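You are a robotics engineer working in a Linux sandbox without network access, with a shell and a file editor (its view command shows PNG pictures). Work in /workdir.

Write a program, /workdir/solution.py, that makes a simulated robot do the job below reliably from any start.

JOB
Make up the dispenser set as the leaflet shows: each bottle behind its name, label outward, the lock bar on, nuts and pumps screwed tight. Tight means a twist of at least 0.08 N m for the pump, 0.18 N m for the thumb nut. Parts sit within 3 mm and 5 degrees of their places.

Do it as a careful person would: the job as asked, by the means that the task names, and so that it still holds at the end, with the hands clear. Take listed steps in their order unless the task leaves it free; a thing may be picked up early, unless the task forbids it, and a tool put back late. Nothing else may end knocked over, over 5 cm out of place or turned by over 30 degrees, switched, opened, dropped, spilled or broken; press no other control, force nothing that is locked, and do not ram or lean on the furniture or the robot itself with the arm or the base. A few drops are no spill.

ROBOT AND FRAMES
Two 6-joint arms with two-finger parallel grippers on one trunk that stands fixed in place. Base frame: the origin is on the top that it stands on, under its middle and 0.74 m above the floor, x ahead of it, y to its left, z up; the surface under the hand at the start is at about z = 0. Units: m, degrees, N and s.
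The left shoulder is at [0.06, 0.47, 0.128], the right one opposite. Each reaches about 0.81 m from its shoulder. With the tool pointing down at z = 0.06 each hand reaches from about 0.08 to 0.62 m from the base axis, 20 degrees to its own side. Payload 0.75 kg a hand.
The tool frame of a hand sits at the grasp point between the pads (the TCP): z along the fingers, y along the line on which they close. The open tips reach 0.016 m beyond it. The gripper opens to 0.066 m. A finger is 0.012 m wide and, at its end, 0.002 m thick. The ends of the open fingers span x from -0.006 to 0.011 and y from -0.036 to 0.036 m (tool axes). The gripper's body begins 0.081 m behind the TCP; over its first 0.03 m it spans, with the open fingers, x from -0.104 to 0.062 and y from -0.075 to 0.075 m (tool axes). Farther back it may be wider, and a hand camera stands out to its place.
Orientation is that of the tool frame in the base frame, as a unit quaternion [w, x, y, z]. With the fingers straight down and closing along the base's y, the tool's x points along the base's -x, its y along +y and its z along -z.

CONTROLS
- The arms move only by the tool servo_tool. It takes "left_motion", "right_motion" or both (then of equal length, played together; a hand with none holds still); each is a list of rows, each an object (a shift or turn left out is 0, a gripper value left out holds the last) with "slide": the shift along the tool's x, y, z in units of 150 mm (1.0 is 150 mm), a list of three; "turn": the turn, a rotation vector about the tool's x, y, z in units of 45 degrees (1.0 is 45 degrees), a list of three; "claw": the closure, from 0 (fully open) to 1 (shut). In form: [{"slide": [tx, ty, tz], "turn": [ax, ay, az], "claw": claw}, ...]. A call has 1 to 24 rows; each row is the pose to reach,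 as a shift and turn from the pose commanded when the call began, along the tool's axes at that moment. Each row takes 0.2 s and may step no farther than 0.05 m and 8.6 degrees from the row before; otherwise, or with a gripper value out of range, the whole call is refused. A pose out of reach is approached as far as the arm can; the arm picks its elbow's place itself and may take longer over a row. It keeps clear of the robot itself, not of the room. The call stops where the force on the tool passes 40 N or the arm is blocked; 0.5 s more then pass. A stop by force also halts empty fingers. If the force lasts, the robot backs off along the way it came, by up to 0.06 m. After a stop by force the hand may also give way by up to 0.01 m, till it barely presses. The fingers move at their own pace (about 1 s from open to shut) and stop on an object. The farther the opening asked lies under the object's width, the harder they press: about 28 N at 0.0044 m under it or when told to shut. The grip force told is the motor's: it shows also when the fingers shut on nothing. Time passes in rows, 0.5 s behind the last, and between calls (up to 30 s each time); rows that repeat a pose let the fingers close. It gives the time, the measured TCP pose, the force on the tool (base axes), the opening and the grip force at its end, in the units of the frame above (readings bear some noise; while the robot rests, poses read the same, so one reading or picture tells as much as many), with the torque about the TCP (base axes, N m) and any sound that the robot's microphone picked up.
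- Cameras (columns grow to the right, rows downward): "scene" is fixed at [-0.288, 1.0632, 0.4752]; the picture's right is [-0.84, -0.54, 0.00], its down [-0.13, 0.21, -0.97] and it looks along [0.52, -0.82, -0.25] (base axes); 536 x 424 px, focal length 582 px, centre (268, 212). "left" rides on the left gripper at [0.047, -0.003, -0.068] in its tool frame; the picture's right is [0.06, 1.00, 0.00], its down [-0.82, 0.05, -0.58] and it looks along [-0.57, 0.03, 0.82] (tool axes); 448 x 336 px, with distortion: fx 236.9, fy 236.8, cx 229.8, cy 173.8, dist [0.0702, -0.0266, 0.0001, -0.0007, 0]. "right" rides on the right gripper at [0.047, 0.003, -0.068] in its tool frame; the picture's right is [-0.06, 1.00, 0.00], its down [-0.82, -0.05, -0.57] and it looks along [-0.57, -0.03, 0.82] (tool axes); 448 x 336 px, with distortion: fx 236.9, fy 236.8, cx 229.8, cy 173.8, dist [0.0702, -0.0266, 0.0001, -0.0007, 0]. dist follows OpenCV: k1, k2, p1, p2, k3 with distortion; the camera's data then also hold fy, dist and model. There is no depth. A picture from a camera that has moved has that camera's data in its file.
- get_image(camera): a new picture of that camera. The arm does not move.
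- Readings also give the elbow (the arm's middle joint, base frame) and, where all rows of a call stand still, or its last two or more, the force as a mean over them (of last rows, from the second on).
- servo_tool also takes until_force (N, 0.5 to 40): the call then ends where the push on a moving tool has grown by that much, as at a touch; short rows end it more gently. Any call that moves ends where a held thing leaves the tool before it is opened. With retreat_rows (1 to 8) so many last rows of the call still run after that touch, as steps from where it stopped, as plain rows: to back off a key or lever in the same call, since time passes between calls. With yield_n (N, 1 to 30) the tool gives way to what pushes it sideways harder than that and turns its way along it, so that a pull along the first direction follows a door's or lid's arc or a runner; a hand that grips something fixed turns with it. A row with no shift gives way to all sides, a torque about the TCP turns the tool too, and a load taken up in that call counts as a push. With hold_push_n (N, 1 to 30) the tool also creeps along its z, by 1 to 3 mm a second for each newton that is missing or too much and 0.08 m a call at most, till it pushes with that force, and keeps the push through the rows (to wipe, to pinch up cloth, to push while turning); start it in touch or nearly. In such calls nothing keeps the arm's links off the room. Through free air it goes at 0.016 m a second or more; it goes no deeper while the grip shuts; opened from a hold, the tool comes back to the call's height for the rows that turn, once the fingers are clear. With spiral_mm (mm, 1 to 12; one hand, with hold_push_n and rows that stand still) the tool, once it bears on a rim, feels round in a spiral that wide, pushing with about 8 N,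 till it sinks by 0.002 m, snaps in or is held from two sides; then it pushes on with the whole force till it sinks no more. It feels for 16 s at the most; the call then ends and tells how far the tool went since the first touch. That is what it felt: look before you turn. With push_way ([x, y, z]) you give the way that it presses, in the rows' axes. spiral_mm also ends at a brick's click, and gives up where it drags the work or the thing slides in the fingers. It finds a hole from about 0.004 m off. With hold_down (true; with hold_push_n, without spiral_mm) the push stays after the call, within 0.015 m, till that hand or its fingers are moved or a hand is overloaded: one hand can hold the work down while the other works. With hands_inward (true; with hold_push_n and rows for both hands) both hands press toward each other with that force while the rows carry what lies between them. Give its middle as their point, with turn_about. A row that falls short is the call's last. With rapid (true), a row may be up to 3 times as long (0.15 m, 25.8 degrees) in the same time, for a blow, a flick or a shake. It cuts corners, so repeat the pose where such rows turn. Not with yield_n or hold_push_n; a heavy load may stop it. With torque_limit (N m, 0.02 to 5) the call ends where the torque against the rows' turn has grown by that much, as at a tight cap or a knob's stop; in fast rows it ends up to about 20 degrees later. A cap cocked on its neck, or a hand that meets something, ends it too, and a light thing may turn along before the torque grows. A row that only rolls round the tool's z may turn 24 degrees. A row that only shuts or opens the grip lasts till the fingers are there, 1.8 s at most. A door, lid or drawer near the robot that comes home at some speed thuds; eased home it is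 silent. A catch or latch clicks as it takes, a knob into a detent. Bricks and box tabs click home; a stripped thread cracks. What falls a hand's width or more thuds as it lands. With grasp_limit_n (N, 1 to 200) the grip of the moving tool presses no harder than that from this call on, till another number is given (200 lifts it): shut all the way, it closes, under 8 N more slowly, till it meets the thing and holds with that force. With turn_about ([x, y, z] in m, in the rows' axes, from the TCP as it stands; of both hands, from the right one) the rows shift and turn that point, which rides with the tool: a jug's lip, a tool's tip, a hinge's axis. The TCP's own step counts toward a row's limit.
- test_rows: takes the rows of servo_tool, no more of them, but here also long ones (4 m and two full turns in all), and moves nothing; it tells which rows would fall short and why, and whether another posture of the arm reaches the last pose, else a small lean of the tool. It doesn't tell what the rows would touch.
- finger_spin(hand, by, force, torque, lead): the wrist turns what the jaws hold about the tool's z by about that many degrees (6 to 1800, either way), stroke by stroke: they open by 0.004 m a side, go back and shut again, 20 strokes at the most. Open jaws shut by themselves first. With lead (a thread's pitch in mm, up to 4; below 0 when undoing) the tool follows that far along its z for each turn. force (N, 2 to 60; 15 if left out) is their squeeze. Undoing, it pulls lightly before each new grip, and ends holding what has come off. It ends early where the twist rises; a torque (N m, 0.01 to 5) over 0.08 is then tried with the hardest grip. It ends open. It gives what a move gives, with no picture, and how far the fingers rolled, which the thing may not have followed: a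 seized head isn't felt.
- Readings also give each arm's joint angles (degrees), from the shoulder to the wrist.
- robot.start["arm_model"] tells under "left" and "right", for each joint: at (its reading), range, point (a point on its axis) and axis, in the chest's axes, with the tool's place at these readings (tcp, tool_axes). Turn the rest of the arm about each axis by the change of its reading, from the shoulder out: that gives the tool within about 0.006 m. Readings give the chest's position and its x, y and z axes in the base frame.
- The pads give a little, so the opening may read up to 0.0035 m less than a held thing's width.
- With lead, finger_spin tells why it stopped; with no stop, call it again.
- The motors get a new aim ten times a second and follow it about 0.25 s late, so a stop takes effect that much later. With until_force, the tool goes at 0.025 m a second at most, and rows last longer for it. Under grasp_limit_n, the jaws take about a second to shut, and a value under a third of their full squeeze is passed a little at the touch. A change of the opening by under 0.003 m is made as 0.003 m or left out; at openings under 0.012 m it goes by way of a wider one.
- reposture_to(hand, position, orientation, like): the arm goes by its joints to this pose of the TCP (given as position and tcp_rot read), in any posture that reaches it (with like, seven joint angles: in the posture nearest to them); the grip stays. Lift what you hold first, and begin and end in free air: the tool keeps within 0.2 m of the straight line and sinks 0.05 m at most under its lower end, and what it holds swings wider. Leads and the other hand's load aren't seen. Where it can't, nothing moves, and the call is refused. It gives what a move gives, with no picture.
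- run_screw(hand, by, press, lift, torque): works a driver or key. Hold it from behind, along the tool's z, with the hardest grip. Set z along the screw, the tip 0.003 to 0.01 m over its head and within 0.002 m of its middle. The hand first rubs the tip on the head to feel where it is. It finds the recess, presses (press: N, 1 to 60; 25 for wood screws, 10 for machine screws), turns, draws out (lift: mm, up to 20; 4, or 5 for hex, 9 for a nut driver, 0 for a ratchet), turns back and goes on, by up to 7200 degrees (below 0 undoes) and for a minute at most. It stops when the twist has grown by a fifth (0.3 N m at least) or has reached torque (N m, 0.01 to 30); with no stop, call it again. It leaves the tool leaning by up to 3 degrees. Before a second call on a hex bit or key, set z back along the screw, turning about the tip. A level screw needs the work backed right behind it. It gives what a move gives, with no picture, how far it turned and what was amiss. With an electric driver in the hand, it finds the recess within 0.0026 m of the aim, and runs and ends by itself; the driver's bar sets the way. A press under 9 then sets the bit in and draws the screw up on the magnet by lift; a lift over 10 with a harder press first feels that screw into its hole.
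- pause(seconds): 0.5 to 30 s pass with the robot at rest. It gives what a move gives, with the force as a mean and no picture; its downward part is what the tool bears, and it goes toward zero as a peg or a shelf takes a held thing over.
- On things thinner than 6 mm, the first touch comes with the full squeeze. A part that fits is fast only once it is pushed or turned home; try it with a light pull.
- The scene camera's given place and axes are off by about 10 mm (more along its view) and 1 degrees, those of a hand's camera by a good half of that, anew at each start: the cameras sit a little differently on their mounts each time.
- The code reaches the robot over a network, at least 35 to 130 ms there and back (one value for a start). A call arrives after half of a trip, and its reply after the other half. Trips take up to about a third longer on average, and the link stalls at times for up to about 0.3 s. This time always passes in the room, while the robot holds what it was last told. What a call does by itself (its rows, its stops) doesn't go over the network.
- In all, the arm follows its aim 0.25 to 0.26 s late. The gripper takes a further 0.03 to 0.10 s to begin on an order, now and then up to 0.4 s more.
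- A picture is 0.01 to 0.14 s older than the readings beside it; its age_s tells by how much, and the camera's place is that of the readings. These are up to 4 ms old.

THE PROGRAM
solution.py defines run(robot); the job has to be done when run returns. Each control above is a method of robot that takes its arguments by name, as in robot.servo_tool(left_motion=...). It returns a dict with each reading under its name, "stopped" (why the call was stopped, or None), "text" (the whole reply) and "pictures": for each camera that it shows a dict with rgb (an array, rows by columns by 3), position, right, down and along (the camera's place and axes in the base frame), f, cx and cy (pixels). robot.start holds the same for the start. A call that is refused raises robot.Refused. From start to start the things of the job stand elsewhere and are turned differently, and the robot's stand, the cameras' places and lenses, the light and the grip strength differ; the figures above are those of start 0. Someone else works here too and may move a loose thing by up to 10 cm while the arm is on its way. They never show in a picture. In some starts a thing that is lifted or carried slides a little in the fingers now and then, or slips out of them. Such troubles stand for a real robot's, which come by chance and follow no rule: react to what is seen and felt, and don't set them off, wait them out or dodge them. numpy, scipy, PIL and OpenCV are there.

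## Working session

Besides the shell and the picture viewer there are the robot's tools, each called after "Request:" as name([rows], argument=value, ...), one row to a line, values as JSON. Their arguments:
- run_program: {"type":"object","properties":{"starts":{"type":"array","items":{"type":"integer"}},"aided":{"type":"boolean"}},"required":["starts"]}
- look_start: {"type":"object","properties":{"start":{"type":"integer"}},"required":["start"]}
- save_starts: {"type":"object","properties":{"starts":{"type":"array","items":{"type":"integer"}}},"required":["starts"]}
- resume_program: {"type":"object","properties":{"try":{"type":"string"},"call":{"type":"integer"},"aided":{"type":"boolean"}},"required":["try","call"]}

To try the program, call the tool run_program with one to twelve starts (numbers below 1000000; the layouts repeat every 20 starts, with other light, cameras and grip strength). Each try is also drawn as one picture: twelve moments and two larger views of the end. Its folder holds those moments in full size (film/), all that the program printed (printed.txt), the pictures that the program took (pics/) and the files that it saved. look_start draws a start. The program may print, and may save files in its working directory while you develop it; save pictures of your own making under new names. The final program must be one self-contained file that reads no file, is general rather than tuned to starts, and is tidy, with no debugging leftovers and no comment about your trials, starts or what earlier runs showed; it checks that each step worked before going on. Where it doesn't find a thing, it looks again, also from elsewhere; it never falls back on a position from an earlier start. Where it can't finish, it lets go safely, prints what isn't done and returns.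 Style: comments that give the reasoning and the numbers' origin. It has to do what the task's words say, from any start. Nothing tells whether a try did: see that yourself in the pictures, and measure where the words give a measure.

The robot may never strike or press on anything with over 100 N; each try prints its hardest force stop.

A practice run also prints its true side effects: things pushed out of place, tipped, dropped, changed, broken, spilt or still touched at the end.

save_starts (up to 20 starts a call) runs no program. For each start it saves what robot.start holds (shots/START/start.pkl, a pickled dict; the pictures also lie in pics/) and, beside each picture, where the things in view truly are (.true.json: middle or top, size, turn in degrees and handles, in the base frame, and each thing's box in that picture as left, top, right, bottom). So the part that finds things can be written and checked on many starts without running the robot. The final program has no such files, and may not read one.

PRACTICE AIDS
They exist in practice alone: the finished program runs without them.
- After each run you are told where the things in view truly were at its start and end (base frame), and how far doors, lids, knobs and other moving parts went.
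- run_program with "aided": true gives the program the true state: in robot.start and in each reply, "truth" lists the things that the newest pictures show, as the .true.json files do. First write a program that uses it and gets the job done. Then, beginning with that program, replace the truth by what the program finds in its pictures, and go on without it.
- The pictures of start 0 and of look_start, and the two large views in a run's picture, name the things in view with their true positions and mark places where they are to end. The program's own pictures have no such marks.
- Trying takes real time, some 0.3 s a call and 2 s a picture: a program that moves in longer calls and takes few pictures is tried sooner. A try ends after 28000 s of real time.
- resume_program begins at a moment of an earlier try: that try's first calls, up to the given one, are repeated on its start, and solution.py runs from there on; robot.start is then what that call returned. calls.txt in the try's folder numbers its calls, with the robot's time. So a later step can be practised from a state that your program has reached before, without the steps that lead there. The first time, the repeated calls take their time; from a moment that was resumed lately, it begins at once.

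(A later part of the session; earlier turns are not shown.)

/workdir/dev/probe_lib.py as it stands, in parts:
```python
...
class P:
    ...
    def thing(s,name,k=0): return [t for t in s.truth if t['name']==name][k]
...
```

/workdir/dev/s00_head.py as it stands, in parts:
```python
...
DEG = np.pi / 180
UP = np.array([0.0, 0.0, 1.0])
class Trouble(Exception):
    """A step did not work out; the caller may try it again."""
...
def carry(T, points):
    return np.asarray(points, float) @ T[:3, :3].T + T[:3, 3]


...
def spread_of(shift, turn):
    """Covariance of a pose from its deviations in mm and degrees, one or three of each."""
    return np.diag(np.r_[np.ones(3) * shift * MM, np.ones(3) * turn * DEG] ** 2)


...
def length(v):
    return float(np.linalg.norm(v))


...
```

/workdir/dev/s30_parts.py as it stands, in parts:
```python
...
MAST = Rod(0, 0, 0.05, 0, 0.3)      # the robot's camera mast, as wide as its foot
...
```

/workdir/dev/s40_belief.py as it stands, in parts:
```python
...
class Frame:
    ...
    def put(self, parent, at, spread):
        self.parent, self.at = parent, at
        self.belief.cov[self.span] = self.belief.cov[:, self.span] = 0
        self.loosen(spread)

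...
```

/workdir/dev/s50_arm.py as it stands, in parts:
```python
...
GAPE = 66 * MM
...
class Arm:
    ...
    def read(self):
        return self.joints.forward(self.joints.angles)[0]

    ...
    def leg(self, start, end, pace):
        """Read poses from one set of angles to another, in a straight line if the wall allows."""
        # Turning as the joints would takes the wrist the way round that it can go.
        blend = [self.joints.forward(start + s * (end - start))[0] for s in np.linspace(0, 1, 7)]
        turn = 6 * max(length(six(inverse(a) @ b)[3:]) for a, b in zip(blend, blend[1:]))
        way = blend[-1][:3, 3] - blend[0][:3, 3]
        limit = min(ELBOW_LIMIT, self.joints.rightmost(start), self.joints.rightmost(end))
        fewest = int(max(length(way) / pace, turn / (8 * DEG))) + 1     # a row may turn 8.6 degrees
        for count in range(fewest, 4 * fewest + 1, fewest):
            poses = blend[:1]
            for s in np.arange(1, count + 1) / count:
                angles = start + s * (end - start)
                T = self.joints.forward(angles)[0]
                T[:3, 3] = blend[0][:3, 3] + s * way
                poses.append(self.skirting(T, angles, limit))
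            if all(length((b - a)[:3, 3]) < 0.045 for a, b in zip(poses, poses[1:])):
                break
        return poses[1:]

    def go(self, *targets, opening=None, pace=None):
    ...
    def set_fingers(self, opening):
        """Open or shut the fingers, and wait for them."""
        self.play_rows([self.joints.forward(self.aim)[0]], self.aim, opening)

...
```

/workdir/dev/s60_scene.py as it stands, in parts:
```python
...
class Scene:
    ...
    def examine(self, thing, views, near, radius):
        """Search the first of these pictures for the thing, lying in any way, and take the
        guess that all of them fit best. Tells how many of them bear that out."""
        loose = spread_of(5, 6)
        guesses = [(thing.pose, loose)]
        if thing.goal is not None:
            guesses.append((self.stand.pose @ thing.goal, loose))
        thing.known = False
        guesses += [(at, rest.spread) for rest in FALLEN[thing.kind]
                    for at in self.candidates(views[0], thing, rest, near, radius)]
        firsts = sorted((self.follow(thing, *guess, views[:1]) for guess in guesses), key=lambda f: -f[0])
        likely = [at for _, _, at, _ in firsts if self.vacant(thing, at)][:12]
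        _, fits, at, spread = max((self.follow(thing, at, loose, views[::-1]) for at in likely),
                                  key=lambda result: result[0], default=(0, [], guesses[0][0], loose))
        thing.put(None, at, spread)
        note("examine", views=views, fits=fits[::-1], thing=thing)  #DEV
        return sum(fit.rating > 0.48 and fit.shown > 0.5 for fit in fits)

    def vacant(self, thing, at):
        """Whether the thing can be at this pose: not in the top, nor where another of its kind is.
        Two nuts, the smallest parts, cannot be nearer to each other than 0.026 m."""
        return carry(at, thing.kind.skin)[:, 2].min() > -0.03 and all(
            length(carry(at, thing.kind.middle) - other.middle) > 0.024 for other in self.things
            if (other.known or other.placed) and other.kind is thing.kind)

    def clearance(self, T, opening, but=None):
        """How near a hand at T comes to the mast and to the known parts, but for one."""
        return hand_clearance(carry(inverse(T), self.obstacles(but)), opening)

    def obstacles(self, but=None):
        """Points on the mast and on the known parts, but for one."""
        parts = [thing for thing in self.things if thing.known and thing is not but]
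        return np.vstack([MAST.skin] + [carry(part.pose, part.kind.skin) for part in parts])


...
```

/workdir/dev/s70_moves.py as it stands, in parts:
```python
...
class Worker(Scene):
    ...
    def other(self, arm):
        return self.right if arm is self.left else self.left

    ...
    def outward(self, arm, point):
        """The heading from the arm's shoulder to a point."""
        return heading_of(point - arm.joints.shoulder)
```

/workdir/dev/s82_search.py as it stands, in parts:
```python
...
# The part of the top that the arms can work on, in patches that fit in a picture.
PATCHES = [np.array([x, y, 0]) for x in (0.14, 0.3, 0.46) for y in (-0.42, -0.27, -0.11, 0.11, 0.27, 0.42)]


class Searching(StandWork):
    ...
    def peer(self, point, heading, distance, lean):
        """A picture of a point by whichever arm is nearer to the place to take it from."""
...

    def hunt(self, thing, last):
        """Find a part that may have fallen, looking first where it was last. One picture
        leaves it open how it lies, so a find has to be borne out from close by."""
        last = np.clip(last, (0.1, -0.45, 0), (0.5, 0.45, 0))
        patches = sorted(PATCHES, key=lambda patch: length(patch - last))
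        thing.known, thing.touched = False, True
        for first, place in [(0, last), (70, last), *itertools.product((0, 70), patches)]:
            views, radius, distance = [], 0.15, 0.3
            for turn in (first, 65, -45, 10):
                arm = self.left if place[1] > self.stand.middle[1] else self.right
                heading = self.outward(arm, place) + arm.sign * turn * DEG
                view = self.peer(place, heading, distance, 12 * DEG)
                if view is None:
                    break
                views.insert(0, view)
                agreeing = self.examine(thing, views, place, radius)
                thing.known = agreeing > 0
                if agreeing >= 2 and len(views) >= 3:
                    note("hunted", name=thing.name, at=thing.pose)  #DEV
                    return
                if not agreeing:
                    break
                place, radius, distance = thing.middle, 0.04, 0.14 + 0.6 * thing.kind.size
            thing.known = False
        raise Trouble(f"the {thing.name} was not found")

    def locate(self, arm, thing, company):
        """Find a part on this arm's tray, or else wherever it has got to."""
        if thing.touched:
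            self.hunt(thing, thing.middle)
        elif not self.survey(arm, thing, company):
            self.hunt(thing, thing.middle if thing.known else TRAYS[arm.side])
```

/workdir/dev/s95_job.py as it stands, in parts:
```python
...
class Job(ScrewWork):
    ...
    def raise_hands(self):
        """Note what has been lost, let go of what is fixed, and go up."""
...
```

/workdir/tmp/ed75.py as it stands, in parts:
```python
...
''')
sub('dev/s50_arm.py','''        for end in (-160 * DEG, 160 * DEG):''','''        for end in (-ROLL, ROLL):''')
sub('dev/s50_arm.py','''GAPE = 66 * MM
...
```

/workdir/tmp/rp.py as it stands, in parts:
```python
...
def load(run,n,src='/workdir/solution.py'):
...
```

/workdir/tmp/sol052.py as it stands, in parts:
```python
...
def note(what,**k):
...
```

```bash
cd /workdir; cat dev/devlog.py | head -120; ls runs/078_start100 | grep -v "^v" | head; cat replay.py | head -60
```

```text
# ================================================================ DEV ONLY
import pickle, time, os
class _Dev:
    views=[]; log=[]; scene=None; calls=0; replies=[]; truth={}; lines=[]
def _f(v,k=1): return '['+' '.join('%.1f'%(x*k) for x in np.ravel(v))+']'
def _p(T): return '%s yaw %.1f tilt %.1f'%(_f(T[:3,3],1000),yaw_of(T)/DEG,min(tilt_of(T),np.pi-tilt_of(T))/DEG)
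def say(*a): _Dev.lines.append('%3d '%_Dev.calls+' '.join(str(x) for x in a))
def _flush(view):
    if getattr(view,'drawn',None) is None: return
    s=2; im=cv2.resize(((view.rgb[:,:,::-1]/255.)**.7*255).astype(np.uint8),None,fx=s,fy=s,interpolation=cv2.INTER_CUBIC)
    for i,(px,col,text) in enumerate(view.drawn):
        for p in px: cv2.circle(im,tuple(np.rint(((p+.5)*s-.5)*16).astype(int)),18,col,-1,cv2.LINE_AA,4)
        cv2.putText(im,text,(4,im.shape[0]-8-24*i),0,.7,col,2)
    cv2.putText(im,str(view.call)+' '+view.arm.side,(4,24),0,.8,(0,255,255),2)
    cv2.imwrite('v%03d.jpg'%view.call,im,[1,88])
def note(what,**k):
    if what=='try': return
    if what=='scene': _Dev.scene=k['scene']
    elif what=='view':
        for v in _Dev.views: _flush(v)
        v=k['view']; v.drawn=[]; v.call=_Dev.calls or (0 if v.arm.side=='left' else 999); _Dev.views=[v]
    elif what=='fit':
        v,f=k['view'],k['fit']
        if f is None: say('  ',k['name'],'NOT FOUND'); v.drawn.append(([],(0,0,255),k['name']+' none')); return
        free=v.free
        if k['name']=='fingers': v.free=v.whole
        px=v.visible_edges(k['shape'],f.at)[1]; v.free=free
        text='%s r%.2f m%.2f n%d c%.2f s%.0f'%(k['name'],getattr(f,'rating',f.match),f.match,f.count,getattr(f,'share',0),getattr(f,'surprise',0))
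        v.drawn.append((px,((0,255,0),(255,255,0),(255,0,255))[len(v.drawn)%3] if k['ok'] else (0,0,255),text))
        t=k.get('thing'); extra=''
        if t is not None:
            extra=_p(v.pose@f.at) if t.parent is None or t.parent not in (v.arm.hand,) else 'in hand '+_f(six(DOWN@v.arm.camera.at@f.at)/[MM,MM,MM,DEG,DEG,DEG])
        say('  ',v.arm.side[0],'OK ' if k['ok'] else 'BAD',text,extra)
        _Dev.log.append(dict(call=v.call,name=k['name'],side=v.arm.side,at=f.at,info=f.info,ok=k['ok'],angles=v.arm.joints.angles.copy(),opening=v.arm.opening,mount=v.arm.camera.at.copy(),match=f.match,
            held=v.arm.held.name if v.arm.held else None,zeros=v.arm.joints.zeros.copy(),world=None if t is None else t.pose,inhand=t is not None and t.parent is v.arm.hand,placed=t is not None and t.parent is _Dev.scene.stand))
    elif what=='examine':
        t=k['thing']; say('   examine',t.name,_p(t.pose),' '.join('r%.2f/v%.1f'%(f.rating,f.shown)+('/t%.1f,%d'%f.tube if hasattr(f,'tube') else '') for f in k['fits']))
        if k['fits']: v,f=k['views'][0],k['fits'][0]; v.drawn.append((v.visible_edges(f.shape,f.at)[1],(0,255,0) if f.rating>.48 else (0,0,255),'%s r%.2f'%(t.name,f.rating)))
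    elif what=='go':
        d=k['at'][:3,3]-k['T'][:3,3]; r=_Dev.replies[-1][2]
        say(k['side'][0],'go',_f(k['T'][:3,3],1000),'hd %.0f lean %.0f'%(heading_of(-k['T'][:3,0])/DEG,180-tilt_of(k['T'])/DEG),'off',_f(d,1000),_f(six(k['at']@inverse(k['T']))[3:]/DEG),'F',_f(r[k['side']+'_wrist_force']),'lag',_f((k['arm'].aim-k['arm'].joints.angles)/DEG),'mv',_f((k['arm'].joints.angles-k['before'])/DEG),k['stopped'] or '')
    else: say(what,{a:(_p(b) if getattr(b,'shape',0)==(4,4) else np.round(b,4).tolist() if isinstance(b,(np.ndarray,float)) else b) for a,b in k.items()})
class _Recorder:
    def __init__(s,robot): s._r=robot; s.start=robot.start; s.Refused=robot.Refused; _Dev.replies.append(('start',{},s._strip(robot.start)))
    def _strip(s,r):
        r=dict(r); r['pictures']={c:{a:b for a,b in p.items() if a!='rgb'} for c,p in (r.get('pictures') or {}).items()}; return r
    def __getattr__(s,name):
        def call(**k):
            _Dev.calls+=1
            try: r=getattr(s._r,name)(**k)
            except s.Refused as e:
                _Dev.replies.append((name,k,str(e))); say('REFUSED',name,str(e)[:300]); raise
            _Dev.replies.append((name,k,s._strip(r)))
            if name not in('get_image',) and (name!='servo_tool' or len(k)>1 or r['stopped']):
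                t=r['text']; own=[l for l in t.split('\n') if not l.startswith(('left_','right_','chest','time_s','left joints','right joints'))]
                say('CALL',name,{a:b for a,b in k.items() if 'motion' not in a},'t',r.get('time_s'),' | '.join(own)[:600])
            return r
        return call
_run=run
def run(robot):
    t0=time.time()
    try: _run(_Recorder(robot))
    except BaseException:
        import traceback; say(traceback.format_exc()); raise
    finally:
        for v in _Dev.views: _flush(v)
        if _Dev.scene:
            for a in _Dev.scene.arms: say(a.side,'zeros',_f(a.joints.zeros/DEG),'mount',_f((a.camera.at-a.told_mount)[:3,3],1000),'sag',_f(a.sag/DEG))
            for t in _Dev.scene.things:
                if t.known: say(t.name,_p(t.pose))
        say('real',round(time.time()-t0),'cpu',round(time.process_time()))
        open('dev.txt','w').write('\n'.join(_Dev.lines)+'\n'); pickle.dump(dict(replies=_Dev.replies,log=_Dev.log),open('log.pkl','wb'))
calls.txt
dev.txt
film
film.png
log.pkl
pics
printed.txt
solution.py
"""python3 replay.py RUN_DIR : runs solution.py against the recorded replies (in tmp/replay)."""
import sys,os,io,pickle,glob,shutil,numpy as np,cv2
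class Done(BaseException): pass
class Fake:
    class Refused(Exception): pass
    hook=None
    def __init__(s,d):
        s.d=d; s.R=pickle.load(open(d+'/log.pkl','rb'))['replies']; s.i=0
        s.files=sorted((f for f in glob.glob(s.d+'/pics/*.png') if not os.path.basename(f).startswith('000_')),key=lambda f:int(os.path.basename(f).split('_')[0]))
        s.files=s.files[len(s.files)-sum(1 for x in s.R[1:] if not isinstance(x[2],str) and x[2]['pictures']):]
        s.start=s.load(0)
    def load(s,i):
        r=dict(s.R[i][2])
        k=sum(1 for x in s.R[1:i] if not isinstance(x[2],str) and x[2]['pictures'])
        def rd(f): im=cv2.imread(f); return None if im is None else im[:,:,::-1].copy()
        r['pictures']={c:dict(p,rgb=rd('%s/pics/000_%s.png'%(s.d,c) if i==0 else s.files[k])) for c,p in r['pictures'].items()}; return r
    def __getattr__(s,name):
        def call(**k):
            s.i+=1
            if s.hook: s.hook()
            if s.i>=len(s.R) or s.R[s.i][0]!=name: print('diverged at',s.i,name); raise Done()
            if isinstance(s.R[s.i][2],str): raise s.Refused(s.R[s.i][2])
            return s.load(s.i)
        return call
def play(d,src,out,hook=None):
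    shutil.rmtree(out,ignore_errors=True); os.makedirs(out); here=os.getcwd(); os.chdir(out)
    g={'__name__':'sol'}; exec(compile(open(src).read(),src,'exec'),g); f=Fake(d)
    if hook: f.hook=lambda: hook(g)
    try: g['run'](f)
    except Done: pass
    finally: os.chdir(here)
def state_at(d,n):
    buf=io.BytesIO()
    def hook(g):
        if g['_Dev'].calls<n: return
        names={id(v):k for k,v in g.items() if isinstance(v,g['Kind']) or isinstance(v,type) and v.__module__=='sol'}
        class P(pickle.Pickler):
            def persistent_id(s,o): return 'robot' if isinstance(o,g['_Recorder']) else 'none' if isinstance(o,g['View']) else names.get(id(o))
        P(buf).dump(g['_Dev'].scene); raise Done()
    play(d,d+'/solution.py','/workdir/tmp/replay_state',hook); assert buf.tell(); return buf.getvalue()
if __name__=='__main__':
    play(os.path.abspath(sys.argv[1]),'/workdir/solution.py','/workdir/tmp/replay'+(sys.argv[2] if len(sys.argv)>2 else ''))
```

```bash
cd /workdir; cat > tmp/ref.py <<'E'
import pickle,sys,glob,numpy as np
from scipy.spatial.transform import Rotation as R
for d in sorted(glob.glob('runs/07[5-9]_*'))+sorted(glob.glob('runs/0[56]*')):
    try: rep=pickle.load(open(d+'/log.pkl','rb'))['replies']
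    except Exception as e: continue
    for i,(n,k,r) in enumerate(rep):
        if isinstance(r,str):
            print(d,i,n,r[:70])
            if n=='servo_tool' and 'farther' in r:
                rows=k.get('left_motion') or k.get('right_motion')
                s=np.array([[0,0,0]]+[x.get('slide',[0,0,0]) for x in rows])*150; t=np.array([[0,0,0]]+[x.get('turn',[0,0,0]) for x in rows])*45
                print('   shift',np.linalg.norm(np.diff(s,axis=0),axis=1).round(0))
                print('   dvec',np.linalg.norm(np.diff(t,axis=0),axis=1).round(1))
                Q=R.from_rotvec(t,degrees=True); print('   ang',np.degrees((Q[:-1].inv()*Q[1:]).magnitude()).round(1))
E
python3 tmp/ref.py 2>&1 | tail -60; grep -l "out of reach" runs/0[5-7]*/dev.txt | head -20
```

```text
runs/076_start241 25 reposture_to it found no way there; nothing moved
runs/078_start100 596 servo_tool row 21 steps farther than a row can; nothing moved
   shift [ 16.   8.   8.   8.   8.   8.   8.   4.   1.   4.   1.   1.   1.   1.
   1.   4.   1.   1.   1.   1. 100.   8.   8.   8.]
   dvec [0.3 1.  1.  1.  1.  1.  1.  1.  1.  1.  1.1 1.1 1.1 1.1 1.1 1.1 1.2 1.2
 1.2 1.2 1.2 1.3 1.3 1.3]
   ang [0.3 1.  1.  1.  1.  1.  1.  1.  1.  1.  1.1 1.1 1.1 1.1 1.1 1.1 1.2 1.2
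 1.2 1.2 1.2 1.3 1.3 1.3]
runs/078_start100 621 servo_tool row 16 steps farther than a row can; nothing moved
   shift [  1.   1.   1.   1.   1.   1.   1.   1.   1.   4.   2.   2.   4.   2.
   2. 100.   4.   4.   4.   4.   4.   4.   4.   4.]
   dvec [1.8 1.8 1.8 1.8 1.8 1.8 1.8 1.8 1.8 1.8 1.8 1.8 1.8 1.8 1.8 1.8 1.8 1.8
 1.9 1.9 1.9 1.9 1.9 1.9]
   ang [1.8 1.8 1.8 1.8 1.8 1.8 1.8 1.8 1.8 1.8 1.8 1.8 1.8 1.8 1.8 1.8 1.8 1.8
 1.9 1.9 1.9 1.9 1.9 1.9]
runs/078_start100 645 servo_tool row 16 steps farther than a row can; nothing moved
   shift [  1.   1.   1.   1.   1.   1.   1.   1.   1.   4.   2.   2.   2.   4.
   2. 100.   4.   4.   4.   4.   4.   4.   4.   4.]
   dvec [1.8 1.8 1.8 1.8 1.8 1.8 1.8 1.8 1.8 1.8 1.8 1.8 1.8 1.8 1.8 1.8 1.8 1.9
 1.9 1.9 1.9 1.9 1.9 1.9]
   ang [1.8 1.8 1.8 1.8 1.8 1.8 1.8 1.8 1.8 1.8 1.8 1.8 1.8 1.8 1.8 1.8 1.8 1.8
 1.9 1.9 1.9 1.9 1.9 1.9]
runs/078_start100 674 reposture_to it found no way there; nothing moved
runs/078_start255 638 servo_tool row 15 steps farther than a row can; nothing moved
   shift [ 14.   8.   8.   8.   8.   4.   2.   5.   2.   5.   5.   5.   9.   6.
 104.   8.   8.   8.   8.   8.   8.  30.   0.]
   dvec [0.4 0.6 0.6 0.6 0.6 0.6 0.6 0.6 0.6 0.6 0.6 0.7 0.7 0.7 0.7 0.7 0.7 0.7
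 0.7 0.7 0.7 0.3 0. ]
   ang [0.4 0.6 0.6 0.6 0.6 0.6 0.6 0.6 0.6 0.6 0.6 0.7 0.7 0.7 0.7 0.7 0.7 0.7
 0.7 0.7 0.7 0.3 0. ]
runs/078_start255 672 servo_tool row 14 steps farther than a row can; nothing moved
   shift [14.  8.  8.  8.  8.  8.  2.  5.  2.  5.  5.  9.  6. 88.  8.  8.  8.  8.
  8.  8.  8. 30.  0.]
   dvec [0.6 0.6 0.6 0.6 0.6 0.6 0.6 0.6 0.6 0.7 0.7 0.7 0.7 0.7 0.7 0.7 0.7 0.7
 0.7 0.8 0.8 0.3 0. ]
   ang [0.6 0.6 0.6 0.6 0.6 0.6 0.6 0.6 0.6 0.7 0.7 0.7 0.7 0.7 0.7 0.7 0.7 0.7
 0.7 0.8 0.8 0.3 0. ]
runs/051_start215 36 reposture_to it found no way there; nothing moved
runs/051_start215 39 reposture_to it found no way there; nothing moved
runs/061_start241 76 servo_tool row 1 steps farther than a row can; nothing moved
   shift [0. 0.]
   dvec [50.  0.]
   ang [50.  0.]
runs/065_start242 9 servo_tool 9.17705786252675 is not a number from -8.88889 to 8.88889
runs/050_start200/dev.txt
runs/050_start204/dev.txt
runs/050_start205/dev.txt
runs/051_start212/dev.txt
runs/051_start214/dev.txt
runs/051_start215/dev.txt
runs/051_start218/dev.txt
runs/051_start219/dev.txt
runs/052_start212/dev.txt
runs/052_start218/dev.txt
runs/052_start220/dev.txt
runs/052_start223/dev.txt
runs/052_start224/dev.txt
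runs/052_start226/dev.txt
runs/057_start232/dev.txt
runs/057_start234/dev.txt
runs/057_start236/dev.txt
runs/057_start237/dev.txt
runs/057_start239/dev.txt
runs/060_start238/dev.txt
```

```bash
cd /workdir; cp -r dev tmp/dev_bak_079; python3 - <<'E'
import re
p='dev/s82_search.py'; s=open(p).read()
a=s.index('    def hunt(self'); b=s.index('    def locate(self')
s=s[:a]+'''    def bear_out(self, thing, place, first):
        """Tell whether a part lies near this place, in any way. One picture leaves it open
        how it lies, so a find has to be borne out from close by."""
        views, radius, distance = [], 0.15, 0.3
        for turn in (first, 65, -45, 10):
            arm = self.left if place[1] > self.stand.middle[1] else self.right
            heading = self.outward(arm, place) + arm.sign * turn * DEG
            view = self.peer(place, heading, distance, 12 * DEG)
            if view is None:
                break
            views.insert(0, view)
            agreeing = self.examine(thing, views, place, radius)
            thing.known = agreeing > 0
            if agreeing >= 2 and len(views) >= 3:
                note("hunted", name=thing.name, at=thing.pose)  #DEV
                return True
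            if not agreeing:
                break
            place, radius, distance = thing.middle, 0.04, 0.14 + 0.6 * thing.kind.size
        return False

    def hunt(self, thing, last):
        """Find a part that may have fallen: on whatever is under the point where it was
        last, on the top there, or else in one patch after another."""
        before, thing.known, thing.touched = thing.pose, False, True
        last, skin = np.clip(last, (0.14, -0.42, 0), (0.5, 0.42, 0)), self.obstacles()
        perch = last + UP * skin[np.linalg.norm((skin - last)[:, :2], axis=1) < 0.04, 2].max(initial=0)
        patches = sorted(PATCHES, key=lambda patch: length(patch - last))
        for arm in self.arms:
            if not arm.held and arm.opening < 0.03:     # shut fingers hide the middle of the picture
                arm.set_fingers(GAPE)
        for first, place in [(0, perch), (70, perch), (-45, last), *itertools.product((0, 70), patches)]:
            try:
                if self.bear_out(thing, place, first):
                    return
            except Trouble:     # near the mast or the wall, the arm may not get to a view
                self.raise_hands()
            thing.put(None, before, spread_of(5, 6))
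            thing.known = False
        raise Trouble(f"the {thing.name} was not found")

'''+s[b:]
s=s.replace('''PATCHES = [np.array([x, y, 0]) for x in (0.14, 0.3, 0.46) for y in (-0.42, -0.27, -0.11, 0.11, 0.27, 0.42)]
''','''PATCHES = [np.array([x, y, 0]) for x in (0.17, 0.31, 0.46) for y in (-0.42, -0.27, -0.11, 0.11, 0.27, 0.42)
           if x > 0.2 or abs(y) < 0.3]
''')
s=s.replace('''            except Trouble:     # near the mast or the wall, the arm may not get to a view
                self.raise_hands()
''','''            except Trouble:     # near the mast or the wall, the arm may not get to a view
                note("view skipped", place=place)  #DEV
                pass
''')
open(p,'w').write(s)

p='dev/s50_arm.py'; s=open(p).read()
old='''            if all(length((b - a)[:3, 3]) < 0.045 for a, b in zip(poses, poses[1:])):
                break
        return poses[1:]
'''
new='''            if all(length((b - a)[:3, 3]) < 0.045 for a, b in zip(poses, poses[1:])):
                return poses[1:]
        raise Trouble(f"the {self.side} arm has no way past the wall")
'''
assert old in s; open(p,'w').write(s.replace(old,new))

p='dev/s60_scene.py'; s=open(p).read()
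old='''        if thing.goal is not None:
            guesses.append((self.stand.pose @ thing.goal, loose))
'''
new=old+'''        if thing.home is not None:
            guesses.append((thing.home, loose))
'''
assert old in s; s=s.replace(old,new)
a=s.index('    def vacant(self'); b=s.index('    def clearance(self')
s=s[:a]+'''    def vacant(self, thing, at):
        """Whether the thing can be at this pose: not in the top or the mast, nor where another of its
        kind is. Two nuts, the smallest parts, cannot be nearer to each other than 0.026 m."""
        middle = carry(at, thing.kind.middle)
        return (carry(at, thing.kind.skin)[:, 2].min() > -0.03 and length(middle[:2]) > MAST.radius
                and all(length(middle - other.middle) > 0.024 for other in self.things
                        if (other.known or other.placed) and other.kind is thing.kind))

'''+s[b:]
open(p,'w').write(s)
E
sed -n 1,30p dev/s00_head.py; grep -n "def put" -A14 dev/s40_belief.py; grep -n "def __init__" -A14 dev/s40_belief.py | sed -n 1,60p
```

```text
"""Make up the dispenser set, in the leaflet's order: bottles, lock bar, thumb nuts, pumps.

The parts have under 1 mm of play, while the arms are read several degrees wrong and rest
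up to 0.01 m off their command. So all aiming is done by eye: the edges of simple shapes are
fitted to the hand cameras' pictures, and each fit corrects both the part and the arm.
The stand is first drawn to where both arms reach it. A step that fails raises Trouble; the
hands are then freed, the part is searched for, and the step is begun again.

Units are m, radians, N and N m, unless a name or a comment says otherwise.
"""
import itertools
import re

import cv2
import numpy as np
from scipy.spatial.transform import Rotation

MM = 0.001
DEG = np.pi / 180
UP = np.array([0.0, 0.0, 1.0])


class Trouble(Exception):
    """A step did not work out; the caller may try it again."""


# ---------------------------------------------------------------- poses (4 x 4)

def mm(*values):
    return np.array(values, float) * MM
60:    def put(self, parent, at, spread):
61-        self.parent, self.at = parent, at
62-        self.belief.cov[self.span] = self.belief.cov[:, self.span] = 0
63-        self.loosen(spread)
64-
65-    def attach(self, parent, spread):
66-        """Let it ride with another parent from where it is now."""
67-        self.put(parent, self.seen_from(parent), spread)
68-
69-    def loosen(self, spread):
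70-        self.belief.cov[self.span, self.span] += spread
71-
72-    def fade(self, kept, spread):
73-        """Keep only this share of what is known about a passing error."""
74-        self.at = unsix(kept * six(self.at))
11:    def __init__(self):
12-        self.frames, self.cov = [], np.zeros((0, 0))
13-
14-    def add(self, frame):
15-        """Make room for a frame's errors, and return their place in the state."""
16-        self.frames.append(frame)
17-        self.cov = np.pad(self.cov, (0, 6))
18-        return slice(len(self.cov) - 6, len(self.cov))
19-
20-    def chain(self, frame):
21-        """A frame's pose in the room, and how it moves (in its axes) with the errors."""
22-        if frame is None:
23-            return np.eye(4), np.zeros((6, len(self.cov)))
24-        T, H = self.chain(frame.parent)
25-        at, own = frame.local()
--
56:    def __init__(self, belief, parent=None, at=np.eye(4), spread=0):
57-        self.belief, self.span = belief, belief.add(self)
58-        self.put(parent, at, spread)
59-
60-    def put(self, parent, at, spread):
61-        self.parent, self.at = parent, at
62-        self.belief.cov[self.span] = self.belief.cov[:, self.span] = 0
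63-        self.loosen(spread)
64-
65-    def attach(self, parent, spread):
66-        """Let it ride with another parent from where it is now."""
67-        self.put(parent, self.seen_from(parent), spread)
68-
69-    def loosen(self, spread):
70-        self.belief.cov[self.span, self.span] += spread
--
96:    def __init__(self, belief, name, kind, colour):
97-        super().__init__(belief)
98-        self.name, self.kind, self.colour = name, kind, colour
99-        self.known = False      # whether it has a pose of its own
100-        self.placed = False     # whether it is done with, and counts as part of the stand
101-        self.goal = None        # its place on the stand
102-        self.home = None        # where it was first taken from
103-        self.touched = False    # whether a hand has been at it, so that it may lie in any way
104-        self.turned = None      # how far it has been screwed on, once it is on its thread
105-        self.spun = False       # whether it has just been turned without taking its thread
106-
107-    @property
108-    def middle(self):
109-        return carry(self.pose, self.kind.middle)
110-
```

```bash
cd /workdir; python3 - <<'E'
p='dev/s82_search.py'; s=open(p).read()
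old=s[s.index("            try:\n                if self.bear_out"):s.index("            thing.put(None, before, spread_of(5, 6))")]
new='''            with contextlib.suppress(Trouble):      # near the mast or the wall, a view may be out of reach
                if self.bear_out(thing, place, first):
                    return
'''
open(p,'w').write(s.replace(old,new))
p='dev/s00_head.py'; s=open(p).read()
open(p,'w').write(s.replace('import itertools\n','import contextlib\nimport itertools\n'))
E
sed -n 40,95p dev/s82_search.py; python3 build.py dev/e31.py
```

```text
        T = vantage(point, heading, distance, lean)
        for arm in sorted(self.arms, key=lambda arm: arm.overreach(T)):
            view = self.look_at(arm, point, heading, distance, lean)
            if view is not None:
                return view
        return None

    def bear_out(self, thing, place, first):
        """Tell whether a part lies near this place, in any way. One picture leaves it open
        how it lies, so a find has to be borne out from close by."""
        views, radius, distance = [], 0.15, 0.3
        for turn in (first, 65, -45, 10):
            arm = self.left if place[1] > self.stand.middle[1] else self.right
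            heading = self.outward(arm, place) + arm.sign * turn * DEG
            view = self.peer(place, heading, distance, 12 * DEG)
            if view is None:
                break
            views.insert(0, view)
            agreeing = self.examine(thing, views, place, radius)
            thing.known = agreeing > 0
            if agreeing >= 2 and len(views) >= 3:
                note("hunted", name=thing.name, at=thing.pose)  #DEV
                return True
            if not agreeing:
                break
            place, radius, distance = thing.middle, 0.04, 0.14 + 0.6 * thing.kind.size
        return False

    def hunt(self, thing, last):
        """Find a part that may have fallen: on whatever is under the point where it was
        last, on the top there, or else in one patch after another."""
        before, thing.known, thing.touched = thing.pose, False, True
        last, skin = np.clip(last, (0.14, -0.42, 0), (0.5, 0.42, 0)), self.obstacles()
        perch = last + UP * skin[np.linalg.norm((skin - last)[:, :2], axis=1) < 0.04, 2].max(initial=0)
        patches = sorted(PATCHES, key=lambda patch: length(patch - last))
        for arm in self.arms:
            if not arm.held and arm.opening < 0.03:     # shut fingers hide the middle of the picture
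                arm.set_fingers(GAPE)
        for first, place in [(0, perch), (70, perch), (-45, last), *itertools.product((0, 70), patches)]:
            with contextlib.suppress(Trouble):      # near the mast or the wall, a view may be out of reach
                if self.bear_out(thing, place, first):
                    return
            thing.put(None, before, spread_of(5, 6))
            thing.known = False
        raise Trouble(f"the {thing.name} was not found")

    def locate(self, arm, thing, company):
        """Find a part on this arm's tray, or else wherever it has got to."""
        if thing.touched:
            self.hunt(thing, thing.middle)
        elif not self.survey(arm, thing, company):
            self.hunt(thing, thing.middle if thing.known else TRAYS[arm.side])
2733 lines
```

Request:
run_program(starts=[100,255,101,246], aided=true)

```text
start 100: the program ran to its end; ended at 1843 s after 1005 calls; force stops 0; side effects: none; picture: runs/079_start100/film.png
truly, at the start (base frame, m): dispenser stand middle [0.373, 0.031, 0.064], turned -15.0 degrees; shampoo bottle middle [0.365, 0.382, 0.068], turned -88.0 degrees; conditioner bottle middle [0.465, 0.386, 0.068], turned -88.0 degrees; body wash bottle middle [0.265, 0.377, 0.068], turned -88.0 degrees; lock bar middle [0.384, -0.241, 0.024], turned -1.0 degrees; pump middle [0.291, -0.329, 0.074], turned -91.0 degrees; pump middle [0.376, -0.33, 0.074], turned -91.0 degrees; pump middle [0.461, -0.332, 0.074], turned -91.0 degrees; thumb nut middle [0.318, 0.295, 0.016], turned 2.0 degrees; thumb nut middle [0.418, 0.299, 0.016], turned 2.0 degrees; blue pump tray middle [0.383, -0.286, 0.047], turned -91.0 degrees; blue bottle tray middle [0.366, 0.347, 0.007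], turned -88.0 degrees; dispenser leaflet middle [0.691, -0.036, 0.133], turned -85.0 degrees
truly, at the end (base frame, m): dispenser stand middle [0.212, -0.002, 0.064], turned 10.0 degrees; shampoo bottle middle [0.147, -0.013, 0.074], turned 8.0 degrees; conditioner bottle middle [0.212, -0.002, 0.074], turned 8.0 degrees; body wash bottle middle [0.277, 0.01, 0.074], turned 10.0 degrees; lock bar middle [0.213, -0.003, 0.112], turned 10.0 degrees; pump middle [0.219, 0.0, 0.1], turned 102.0 degrees; pump middle [0.148, -0.303, 0.013], turned 148.0 degrees; pump middle [0.148, -0.019, 0.1], turned 7.0 degrees; thumb nut middle [0.092, -0.023, 0.125], turned -75.0 degrees; thumb nut middle [0.332, 0.019, 0.125], turned -151.0 degrees; blue pump tray middle [0.383, -0.286, 0.047], turned -91.0 degrees; blue bottle tray middle [0.366, 0.347, 0.007], turned -88.0 degrees; spindle middle [0.295, 0.64, 0.056], turned 0.0 degrees; divider middle [0.185, 0.643, 0.044], turned -90.0 degrees; spindle middle [0.295, 0.69, 0.056], turned 0.0 degrees
Gave up, as the right hand cannot reach [ 0.168 -0.262  0.259]. Not done: the pump of the body wash bottle.

start 255: the program ran to its end; ended at 1905 s after 1063 calls; force stops 0; side effects: none; picture: runs/079_start255/film.png
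truly, at the start (base frame, m): dispenser stand middle [0.349, 0.014, 0.064], turned -178.0 degrees; shampoo bottle middle [0.377, 0.351, 0.068], turned -97.0 degrees; conditioner bottle middle [0.476, 0.338, 0.068], turned -97.0 degrees; body wash bottle middle [0.278, 0.364, 0.068], turned -97.0 degrees; lock bar middle [0.359, -0.166, 0.024], turned -2.0 degrees; pump middle [0.264, -0.252, 0.074], turned -92.0 degrees; pump middle [0.349, -0.255, 0.074], turned -92.0 degrees; pump middle [0.434, -0.259, 0.074], turned -92.0 degrees; thumb nut middle [0.316, 0.273, 0.016], turned -7.0 degrees; thumb nut middle [0.415, 0.26, 0.016], turned -7.0 degrees; blue pump tray middle [0.357, -0.211, 0.047], turned -92.0 degrees; blue bottle tray middle [0.372, 0.317, 0.007], turned -97.0 degrees; dispenser leaflet middle [0.685, 0.061, 0.133], turned -86.0 degrees
truly, at the end (base frame, m): dispenser stand middle [0.211, -0.003, 0.064], turned -172.0 degrees; shampoo bottle middle [0.276, 0.006, 0.074], turned -174.0 degrees; conditioner bottle middle [0.211, -0.003, 0.074], turned -174.0 degrees; body wash bottle middle [0.146, -0.013, 0.074], turned -174.0 degrees; lock bar middle [0.211, -0.004, 0.112], turned 8.0 degrees; pump middle [0.21, 0.003, 0.1], turned -170.0 degrees; pump middle [0.144, -0.006, 0.1], turned -170.0 degrees; pump middle [0.28, 0.011, 0.1], turned 143.0 degrees; thumb nut middle [0.332, 0.014, 0.125], turned 165.0 degrees; thumb nut middle [0.09, -0.02, 0.125], turned 14.0 degrees; blue pump tray middle [0.357, -0.211, 0.047], turned -92.0 degrees; blue bottle tray middle [0.372, 0.317, 0.007], turned -97.0 degrees
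The dispenser set is made up.

start 101: the program ran to its end; ended at 2591 s after 1394 calls; force stops 0; side effects: none; picture: runs/079_start101/film.png
truly, at the start (base frame, m): dispenser stand middle [0.319, 0.011, 0.064], turned -6.0 degrees; shampoo bottle middle [0.38, 0.36, 0.068], turned -92.0 degrees; conditioner bottle middle [0.48, 0.356, 0.068], turned -92.0 degrees; body wash bottle middle [0.28, 0.364, 0.068], turned -92.0 degrees; lock bar middle [0.377, -0.172, 0.024], turned -8.0 degrees; pump middle [0.274, -0.249, 0.074], turned -98.0 degrees; pump middle [0.358, -0.26, 0.074], turned -98.0 degrees; pump middle [0.443, -0.271, 0.074], turned -98.0 degrees; thumb nut middle [0.327, 0.277, 0.016], turned -2.0 degrees; thumb nut middle [0.427, 0.273, 0.016], turned -2.0 degrees; blue pump tray middle [0.371, -0.216, 0.047], turned -98.0 degrees; blue bottle tray middle [0.379, 0.325, 0.007], turned -92.0 degrees; dispenser leaflet middle [0.684, 0.057, 0.133], turned -91.0 degrees
truly, at the end (base frame, m): dispenser stand middle [0.22, 0.007, 0.064], turned 12.0 degrees; shampoo bottle middle [0.156, -0.007, 0.074], turned 11.0 degrees; conditioner bottle middle [0.22, 0.007, 0.074], turned 11.0 degrees; body wash bottle middle [0.285, 0.021, 0.074], turned 10.0 degrees; lock bar middle [0.22, 0.008, 0.112], turned 12.0 degrees; pump middle [0.284, 0.014, 0.1], turned -4.0 degrees; pump middle [0.22, 0.001, 0.1], turned -4.0 degrees; pump middle [0.157, -0.001, 0.1], turned 168.0 degrees; thumb nut middle [0.101, -0.018, 0.125], turned 158.0 degrees; thumb nut middle [0.34, 0.032, 0.125], turned 130.0 degrees; blue pump tray middle [0.37, -0.217, 0.047], turned -97.0 degrees; blue bottle tray middle [0.378, 0.336,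 0.007], turned -98.0 degrees; spindle middle [0.295, 0.64, 0.056], turned 0.0 degrees; divider middle [0.185, 0.643, 0.044], turned -90.0 degrees; spindle middle [0.295, 0.69, 0.056], turned 0.0 degrees; divider middle [0.185, 0.691, 0.044], turned -90.0 degrees
The dispenser set is made up.

start 246: the program ran to its end; ended at 3585 s after 1576 calls; force stops 0; side effects: none; picture: runs/079_start246/film.png
truly, at the start (base frame, m): dispenser stand middle [0.381, 0.096, 0.064], turned 20.0 degrees; shampoo bottle middle [0.381, 0.37, 0.068], turned -102.0 degrees; conditioner bottle middle [0.479, 0.349, 0.068], turned -102.0 degrees; body wash bottle middle [0.283, 0.391, 0.068], turned -102.0 degrees; lock bar middle [0.375, -0.207, 0.024], turned -2.0 degrees; pump middle [0.28, -0.293, 0.074], turned -92.0 degrees; pump middle [0.365, -0.297, 0.074], turned -92.0 degrees; pump middle [0.45, -0.3, 0.074], turned -92.0 degrees; thumb nut middle [0.315, 0.297, 0.016], turned -12.0 degrees; thumb nut middle [0.412, 0.276, 0.016], turned -12.0 degrees; blue bottle tray middle [0.374, 0.336, 0.007], turned -102.0 degrees; blue pump tray middle [0.373, -0.252, 0.047], turned -92.0 degrees; dispenser leaflet middle [0.674, 0.136, 0.133], turned -92.0 degrees
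truly, at the end (base frame, m): dispenser stand middle [0.246, -0.062, 0.064], turned -21.0 degrees; shampoo bottle middle [0.185, -0.037, 0.074], turned -21.0 degrees; conditioner bottle middle [0.246, -0.061, 0.074], turned -21.0 degrees; body wash bottle middle [0.308, -0.086, 0.074], turned -21.0 degrees; lock bar middle [0.246, -0.061, 0.112], turned -22.0 degrees; pump middle [0.281, -0.297, 0.074], turned -92.0 degrees; pump middle [0.365, -0.3, 0.074], turned -92.0 degrees; pump middle [0.45, -0.303, 0.074], turned -92.0 degrees; thumb nut middle [0.315, 0.297, 0.016], turned -12.0 degrees; thumb nut middle [0.412, 0.276, 0.016], turned -12.0 degrees; blue pump tray middle [0.373, -0.255, 0.047], turned -92.0 degrees; blue bottle tray middle [0.374, 0.336, 0.007], turned -102.0 degrees; dispenser leaflet middle [0.674, 0.136, 0.133], turned -92.0 degrees
Gave up, as the stand could not be brought within reach. Not done: the lock bar, the first thumb nut, the second thumb nut, the pump of the shampoo bottle, the pump of the conditioner bottle, the pump of the body wash bottle.
```

```bash
cd /workdir; for s in 100 246; do echo == $s; grep -n "INJECTED\|TROUBLE\|DONE\|hunted\|salvage\|unreach" runs/079_start$s/dev.txt | cut -c1-260 | tail -42; done
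```

```text
== 100
557:416 hunted {'name': 'thumb nut', 'at': '[427.2 314.6 17.6] yaw 150.6 tilt 89.9'}
559:416 salvage {'side': 'left', 'lean': -45.0, 'hand': '[417.4 297.5 27.9] yaw -119.2 tilt 44.9', 'to': '[419.8 306.7 6.2] yaw -150.4 tilt 10.0', 'then': '[423.2 312.5 27.4] yaw -120.0 tilt 35.0', 'room': 0.0106, 'ways': 56}
581:437 TROUBLE {'text': 'the thumb nut had to be moved first'}
590:445 hunted {'name': 'thumb nut', 'at': '[421.9 307.5 4.5] yaw -1.4 tilt 3.0'}
722:560 DONE {'step': 'the second thumb nut'}
747:579 INJECTED DROP pump [474.1 -326.6 184.4] yaw -91.2 tilt 1.1
750:581 TROUBLE {'text': 'the right arm was stopped: injected'}
762:594 hunted {'name': 'pump', 'at': '[473.0 -324.8 98.0] yaw -91.2 tilt 1.3'}
905:704 DONE {'step': 'the pump of the shampoo bottle'}
929:723 INJECTED DROP pump [286.8 -266.7 256.9] yaw -72.6 tilt 1.7
932:725 TROUBLE {'text': 'the right arm was stopped: injected'}
945:739 hunted {'name': 'pump', 'at': '[286.1 -155.5 18.8] yaw 73.7 tilt 78.9'}
948:739 salvage {'side': 'right', 'lean': -65.0, 'hand': '[286.6 -164.8 32.7] yaw -92.0 tilt 14.2', 'to': '[216.8 -0.4 135.2] yaw -84.9 tilt 0.1', 'then': '[217.8 -12.3 147.0] yaw 95.3 tilt 64.9', 'room': 0.011, 'ways': 34}
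997:771 TROUBLE {'text': 'the pump had to be moved first'}
1007:780 hunted {'name': 'pump', 'at': '[216.6 -0.2 125.5] yaw 103.6 tilt 1.2'}
1081:848 DONE {'step': 'the pump of the conditioner bottle'}
1103:864 INJECTED DROP pump [280.1 4.7 228.9] yaw 10.5 tilt 5.2
1106:866 TROUBLE {'text': 'the right arm was stopped: injected'}
1152:914 hunted {'name': 'pump', 'at': '[158.1 -276.7 15.3] yaw -49.6 tilt 89.7'}
1155:914 salvage {'side': 'right', 'lean': 65.0, 'hand': '[166.6 -262.7 25.0] yaw -122.4 tilt 25.4', 'to': '[282.1 11.1 135.2] yaw 95.6 tilt 0.1', 'then': '[283.0 1.3 151.6] yaw -84.2 tilt 65.0', 'room': 0.011, 'ways': 16}
1168:925 unreachable {'T': '[166.7 -263.3 277.0] yaw -119.9 tilt 26.8'}
1169:925 TROUBLE {'text': 'the right hand cannot reach [ 0.167 -0.263  0.277]'}
1191:946 hunted {'name': 'pump', 'at': '[158.8 -272.8 15.0] yaw 151.0 tilt 89.4'}
1194:946 salvage {'side': 'right', 'lean': 65.0, 'hand': '[167.1 -258.6 24.7] yaw -122.6 tilt 25.7', 'to': '[282.1 11.0 135.2] yaw 110.6 tilt 0.1', 'then': '[283.1 1.2 151.5] yaw -84.2 tilt 65.0', 'room': 0.011, 'ways': 17}
1207:957 unreachable {'T': '[166.0 -256.3 278.1] yaw -120.0 tilt 25.9'}
1208:957 TROUBLE {'text': 'the right hand cannot reach [ 0.166 -0.256  0.278]'}
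1230:978 hunted {'name': 'pump', 'at': '[162.6 -277.0 12.2] yaw 141.5 tilt 86.8'}
1233:978 salvage {'side': 'right', 'lean': 55.0, 'hand': '[171.5 -262.0 21.6] yaw -124.2 tilt 31.9', 'to': '[282.2 11.0 135.2] yaw 125.6 tilt 0.1', 'then': '[283.0 2.6 153.1] yaw -84.3 tilt 55.0', 'room': 0.011, 'ways': 15}
1245:988 unreachable {'T': '[169.1 -262.5 279.9] yaw -120.0 tilt 35.7'}
1246:988 TROUBLE {'text': 'the right hand cannot reach [ 0.169 -0.263  0.28 ]'}
1250:990 unreachable {'T': '[168.3 -263.0 259.1] yaw -119.5 tilt 36.8'}
1251:990 TROUBLE {'text': 'the right hand cannot reach [ 0.168 -0.263  0.259]'}
1254:991 unreachable {'T': '[168.4 -262.8 259.1] yaw -119.6 tilt 37.0'}
1255:991 TROUBLE {'text': 'the right hand cannot reach [ 0.168 -0.263  0.259]'}
1258:992 unreachable {'T': '[168.5 -262.7 259.1] yaw -119.7 tilt 37.0'}
1259:992 TROUBLE {'text': 'the right hand cannot reach [ 0.168 -0.263  0.259]'}
1262:993 unreachable {'T': '[168.5 -262.8 259.1] yaw -119.7 tilt 37.0'}
1263:993 TROUBLE {'text': 'the right hand cannot reach [ 0.168 -0.263  0.259]'}
1266:994 unreachable {'T': '[168.5 -262.7 259.1] yaw -119.7 tilt 37.0'}
1267:994 TROUBLE {'text': 'the right hand cannot reach [ 0.168 -0.263  0.259]'}
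1270:995 unreachable {'T': '[168.3 -262.4 259.1] yaw -119.7 tilt 37.0'}
1271:995 TROUBLE {'text': 'the right hand cannot reach [ 0.168 -0.262  0.259]'}
== 246
2:  0 DONE {'step': 'finding the left camera'}
4:  0 DONE {'step': 'finding the right camera'}
52: 47 DONE {'step': 'bringing the stand within reach'}
60: 52 DONE {'step': 'reading the names'}
151:106 DONE {'step': 'the shampoo bottle'}
217:148 DONE {'step': 'the conditioner bottle'}
312:204 DONE {'step': 'the body wash bottle'}
361:233 INJECTED DROP lock bar [224.7 1.1 123.2] yaw 10.7 tilt 2.8
363:235 TROUBLE {'text': 'the right arm was stopped: injected'}
368:238 TROUBLE {'text': 'the right arm was stopped: stopped in row 11 (right hand): the held thing left the tool; the commanded pose'}
584:407 TROUBLE {'text': 'the stand could not be brought within reach'}
789:573 TROUBLE {'text': 'the stand could not be brought within reach'}
994:741 TROUBLE {'text': 'the stand could not be brought within reach'}
1195:903 TROUBLE {'text': 'the stand could not be brought within reach'}
1388:1056 TROUBLE {'text': 'the stand could not be brought within reach'}
1595:1224 TROUBLE {'text': 'the stand could not be brought within reach'}
1810:1399 TROUBLE {'text': 'the stand could not be brought within reach'}
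2033:1575 TROUBLE {'text': 'the stand could not be brought within reach'}
```

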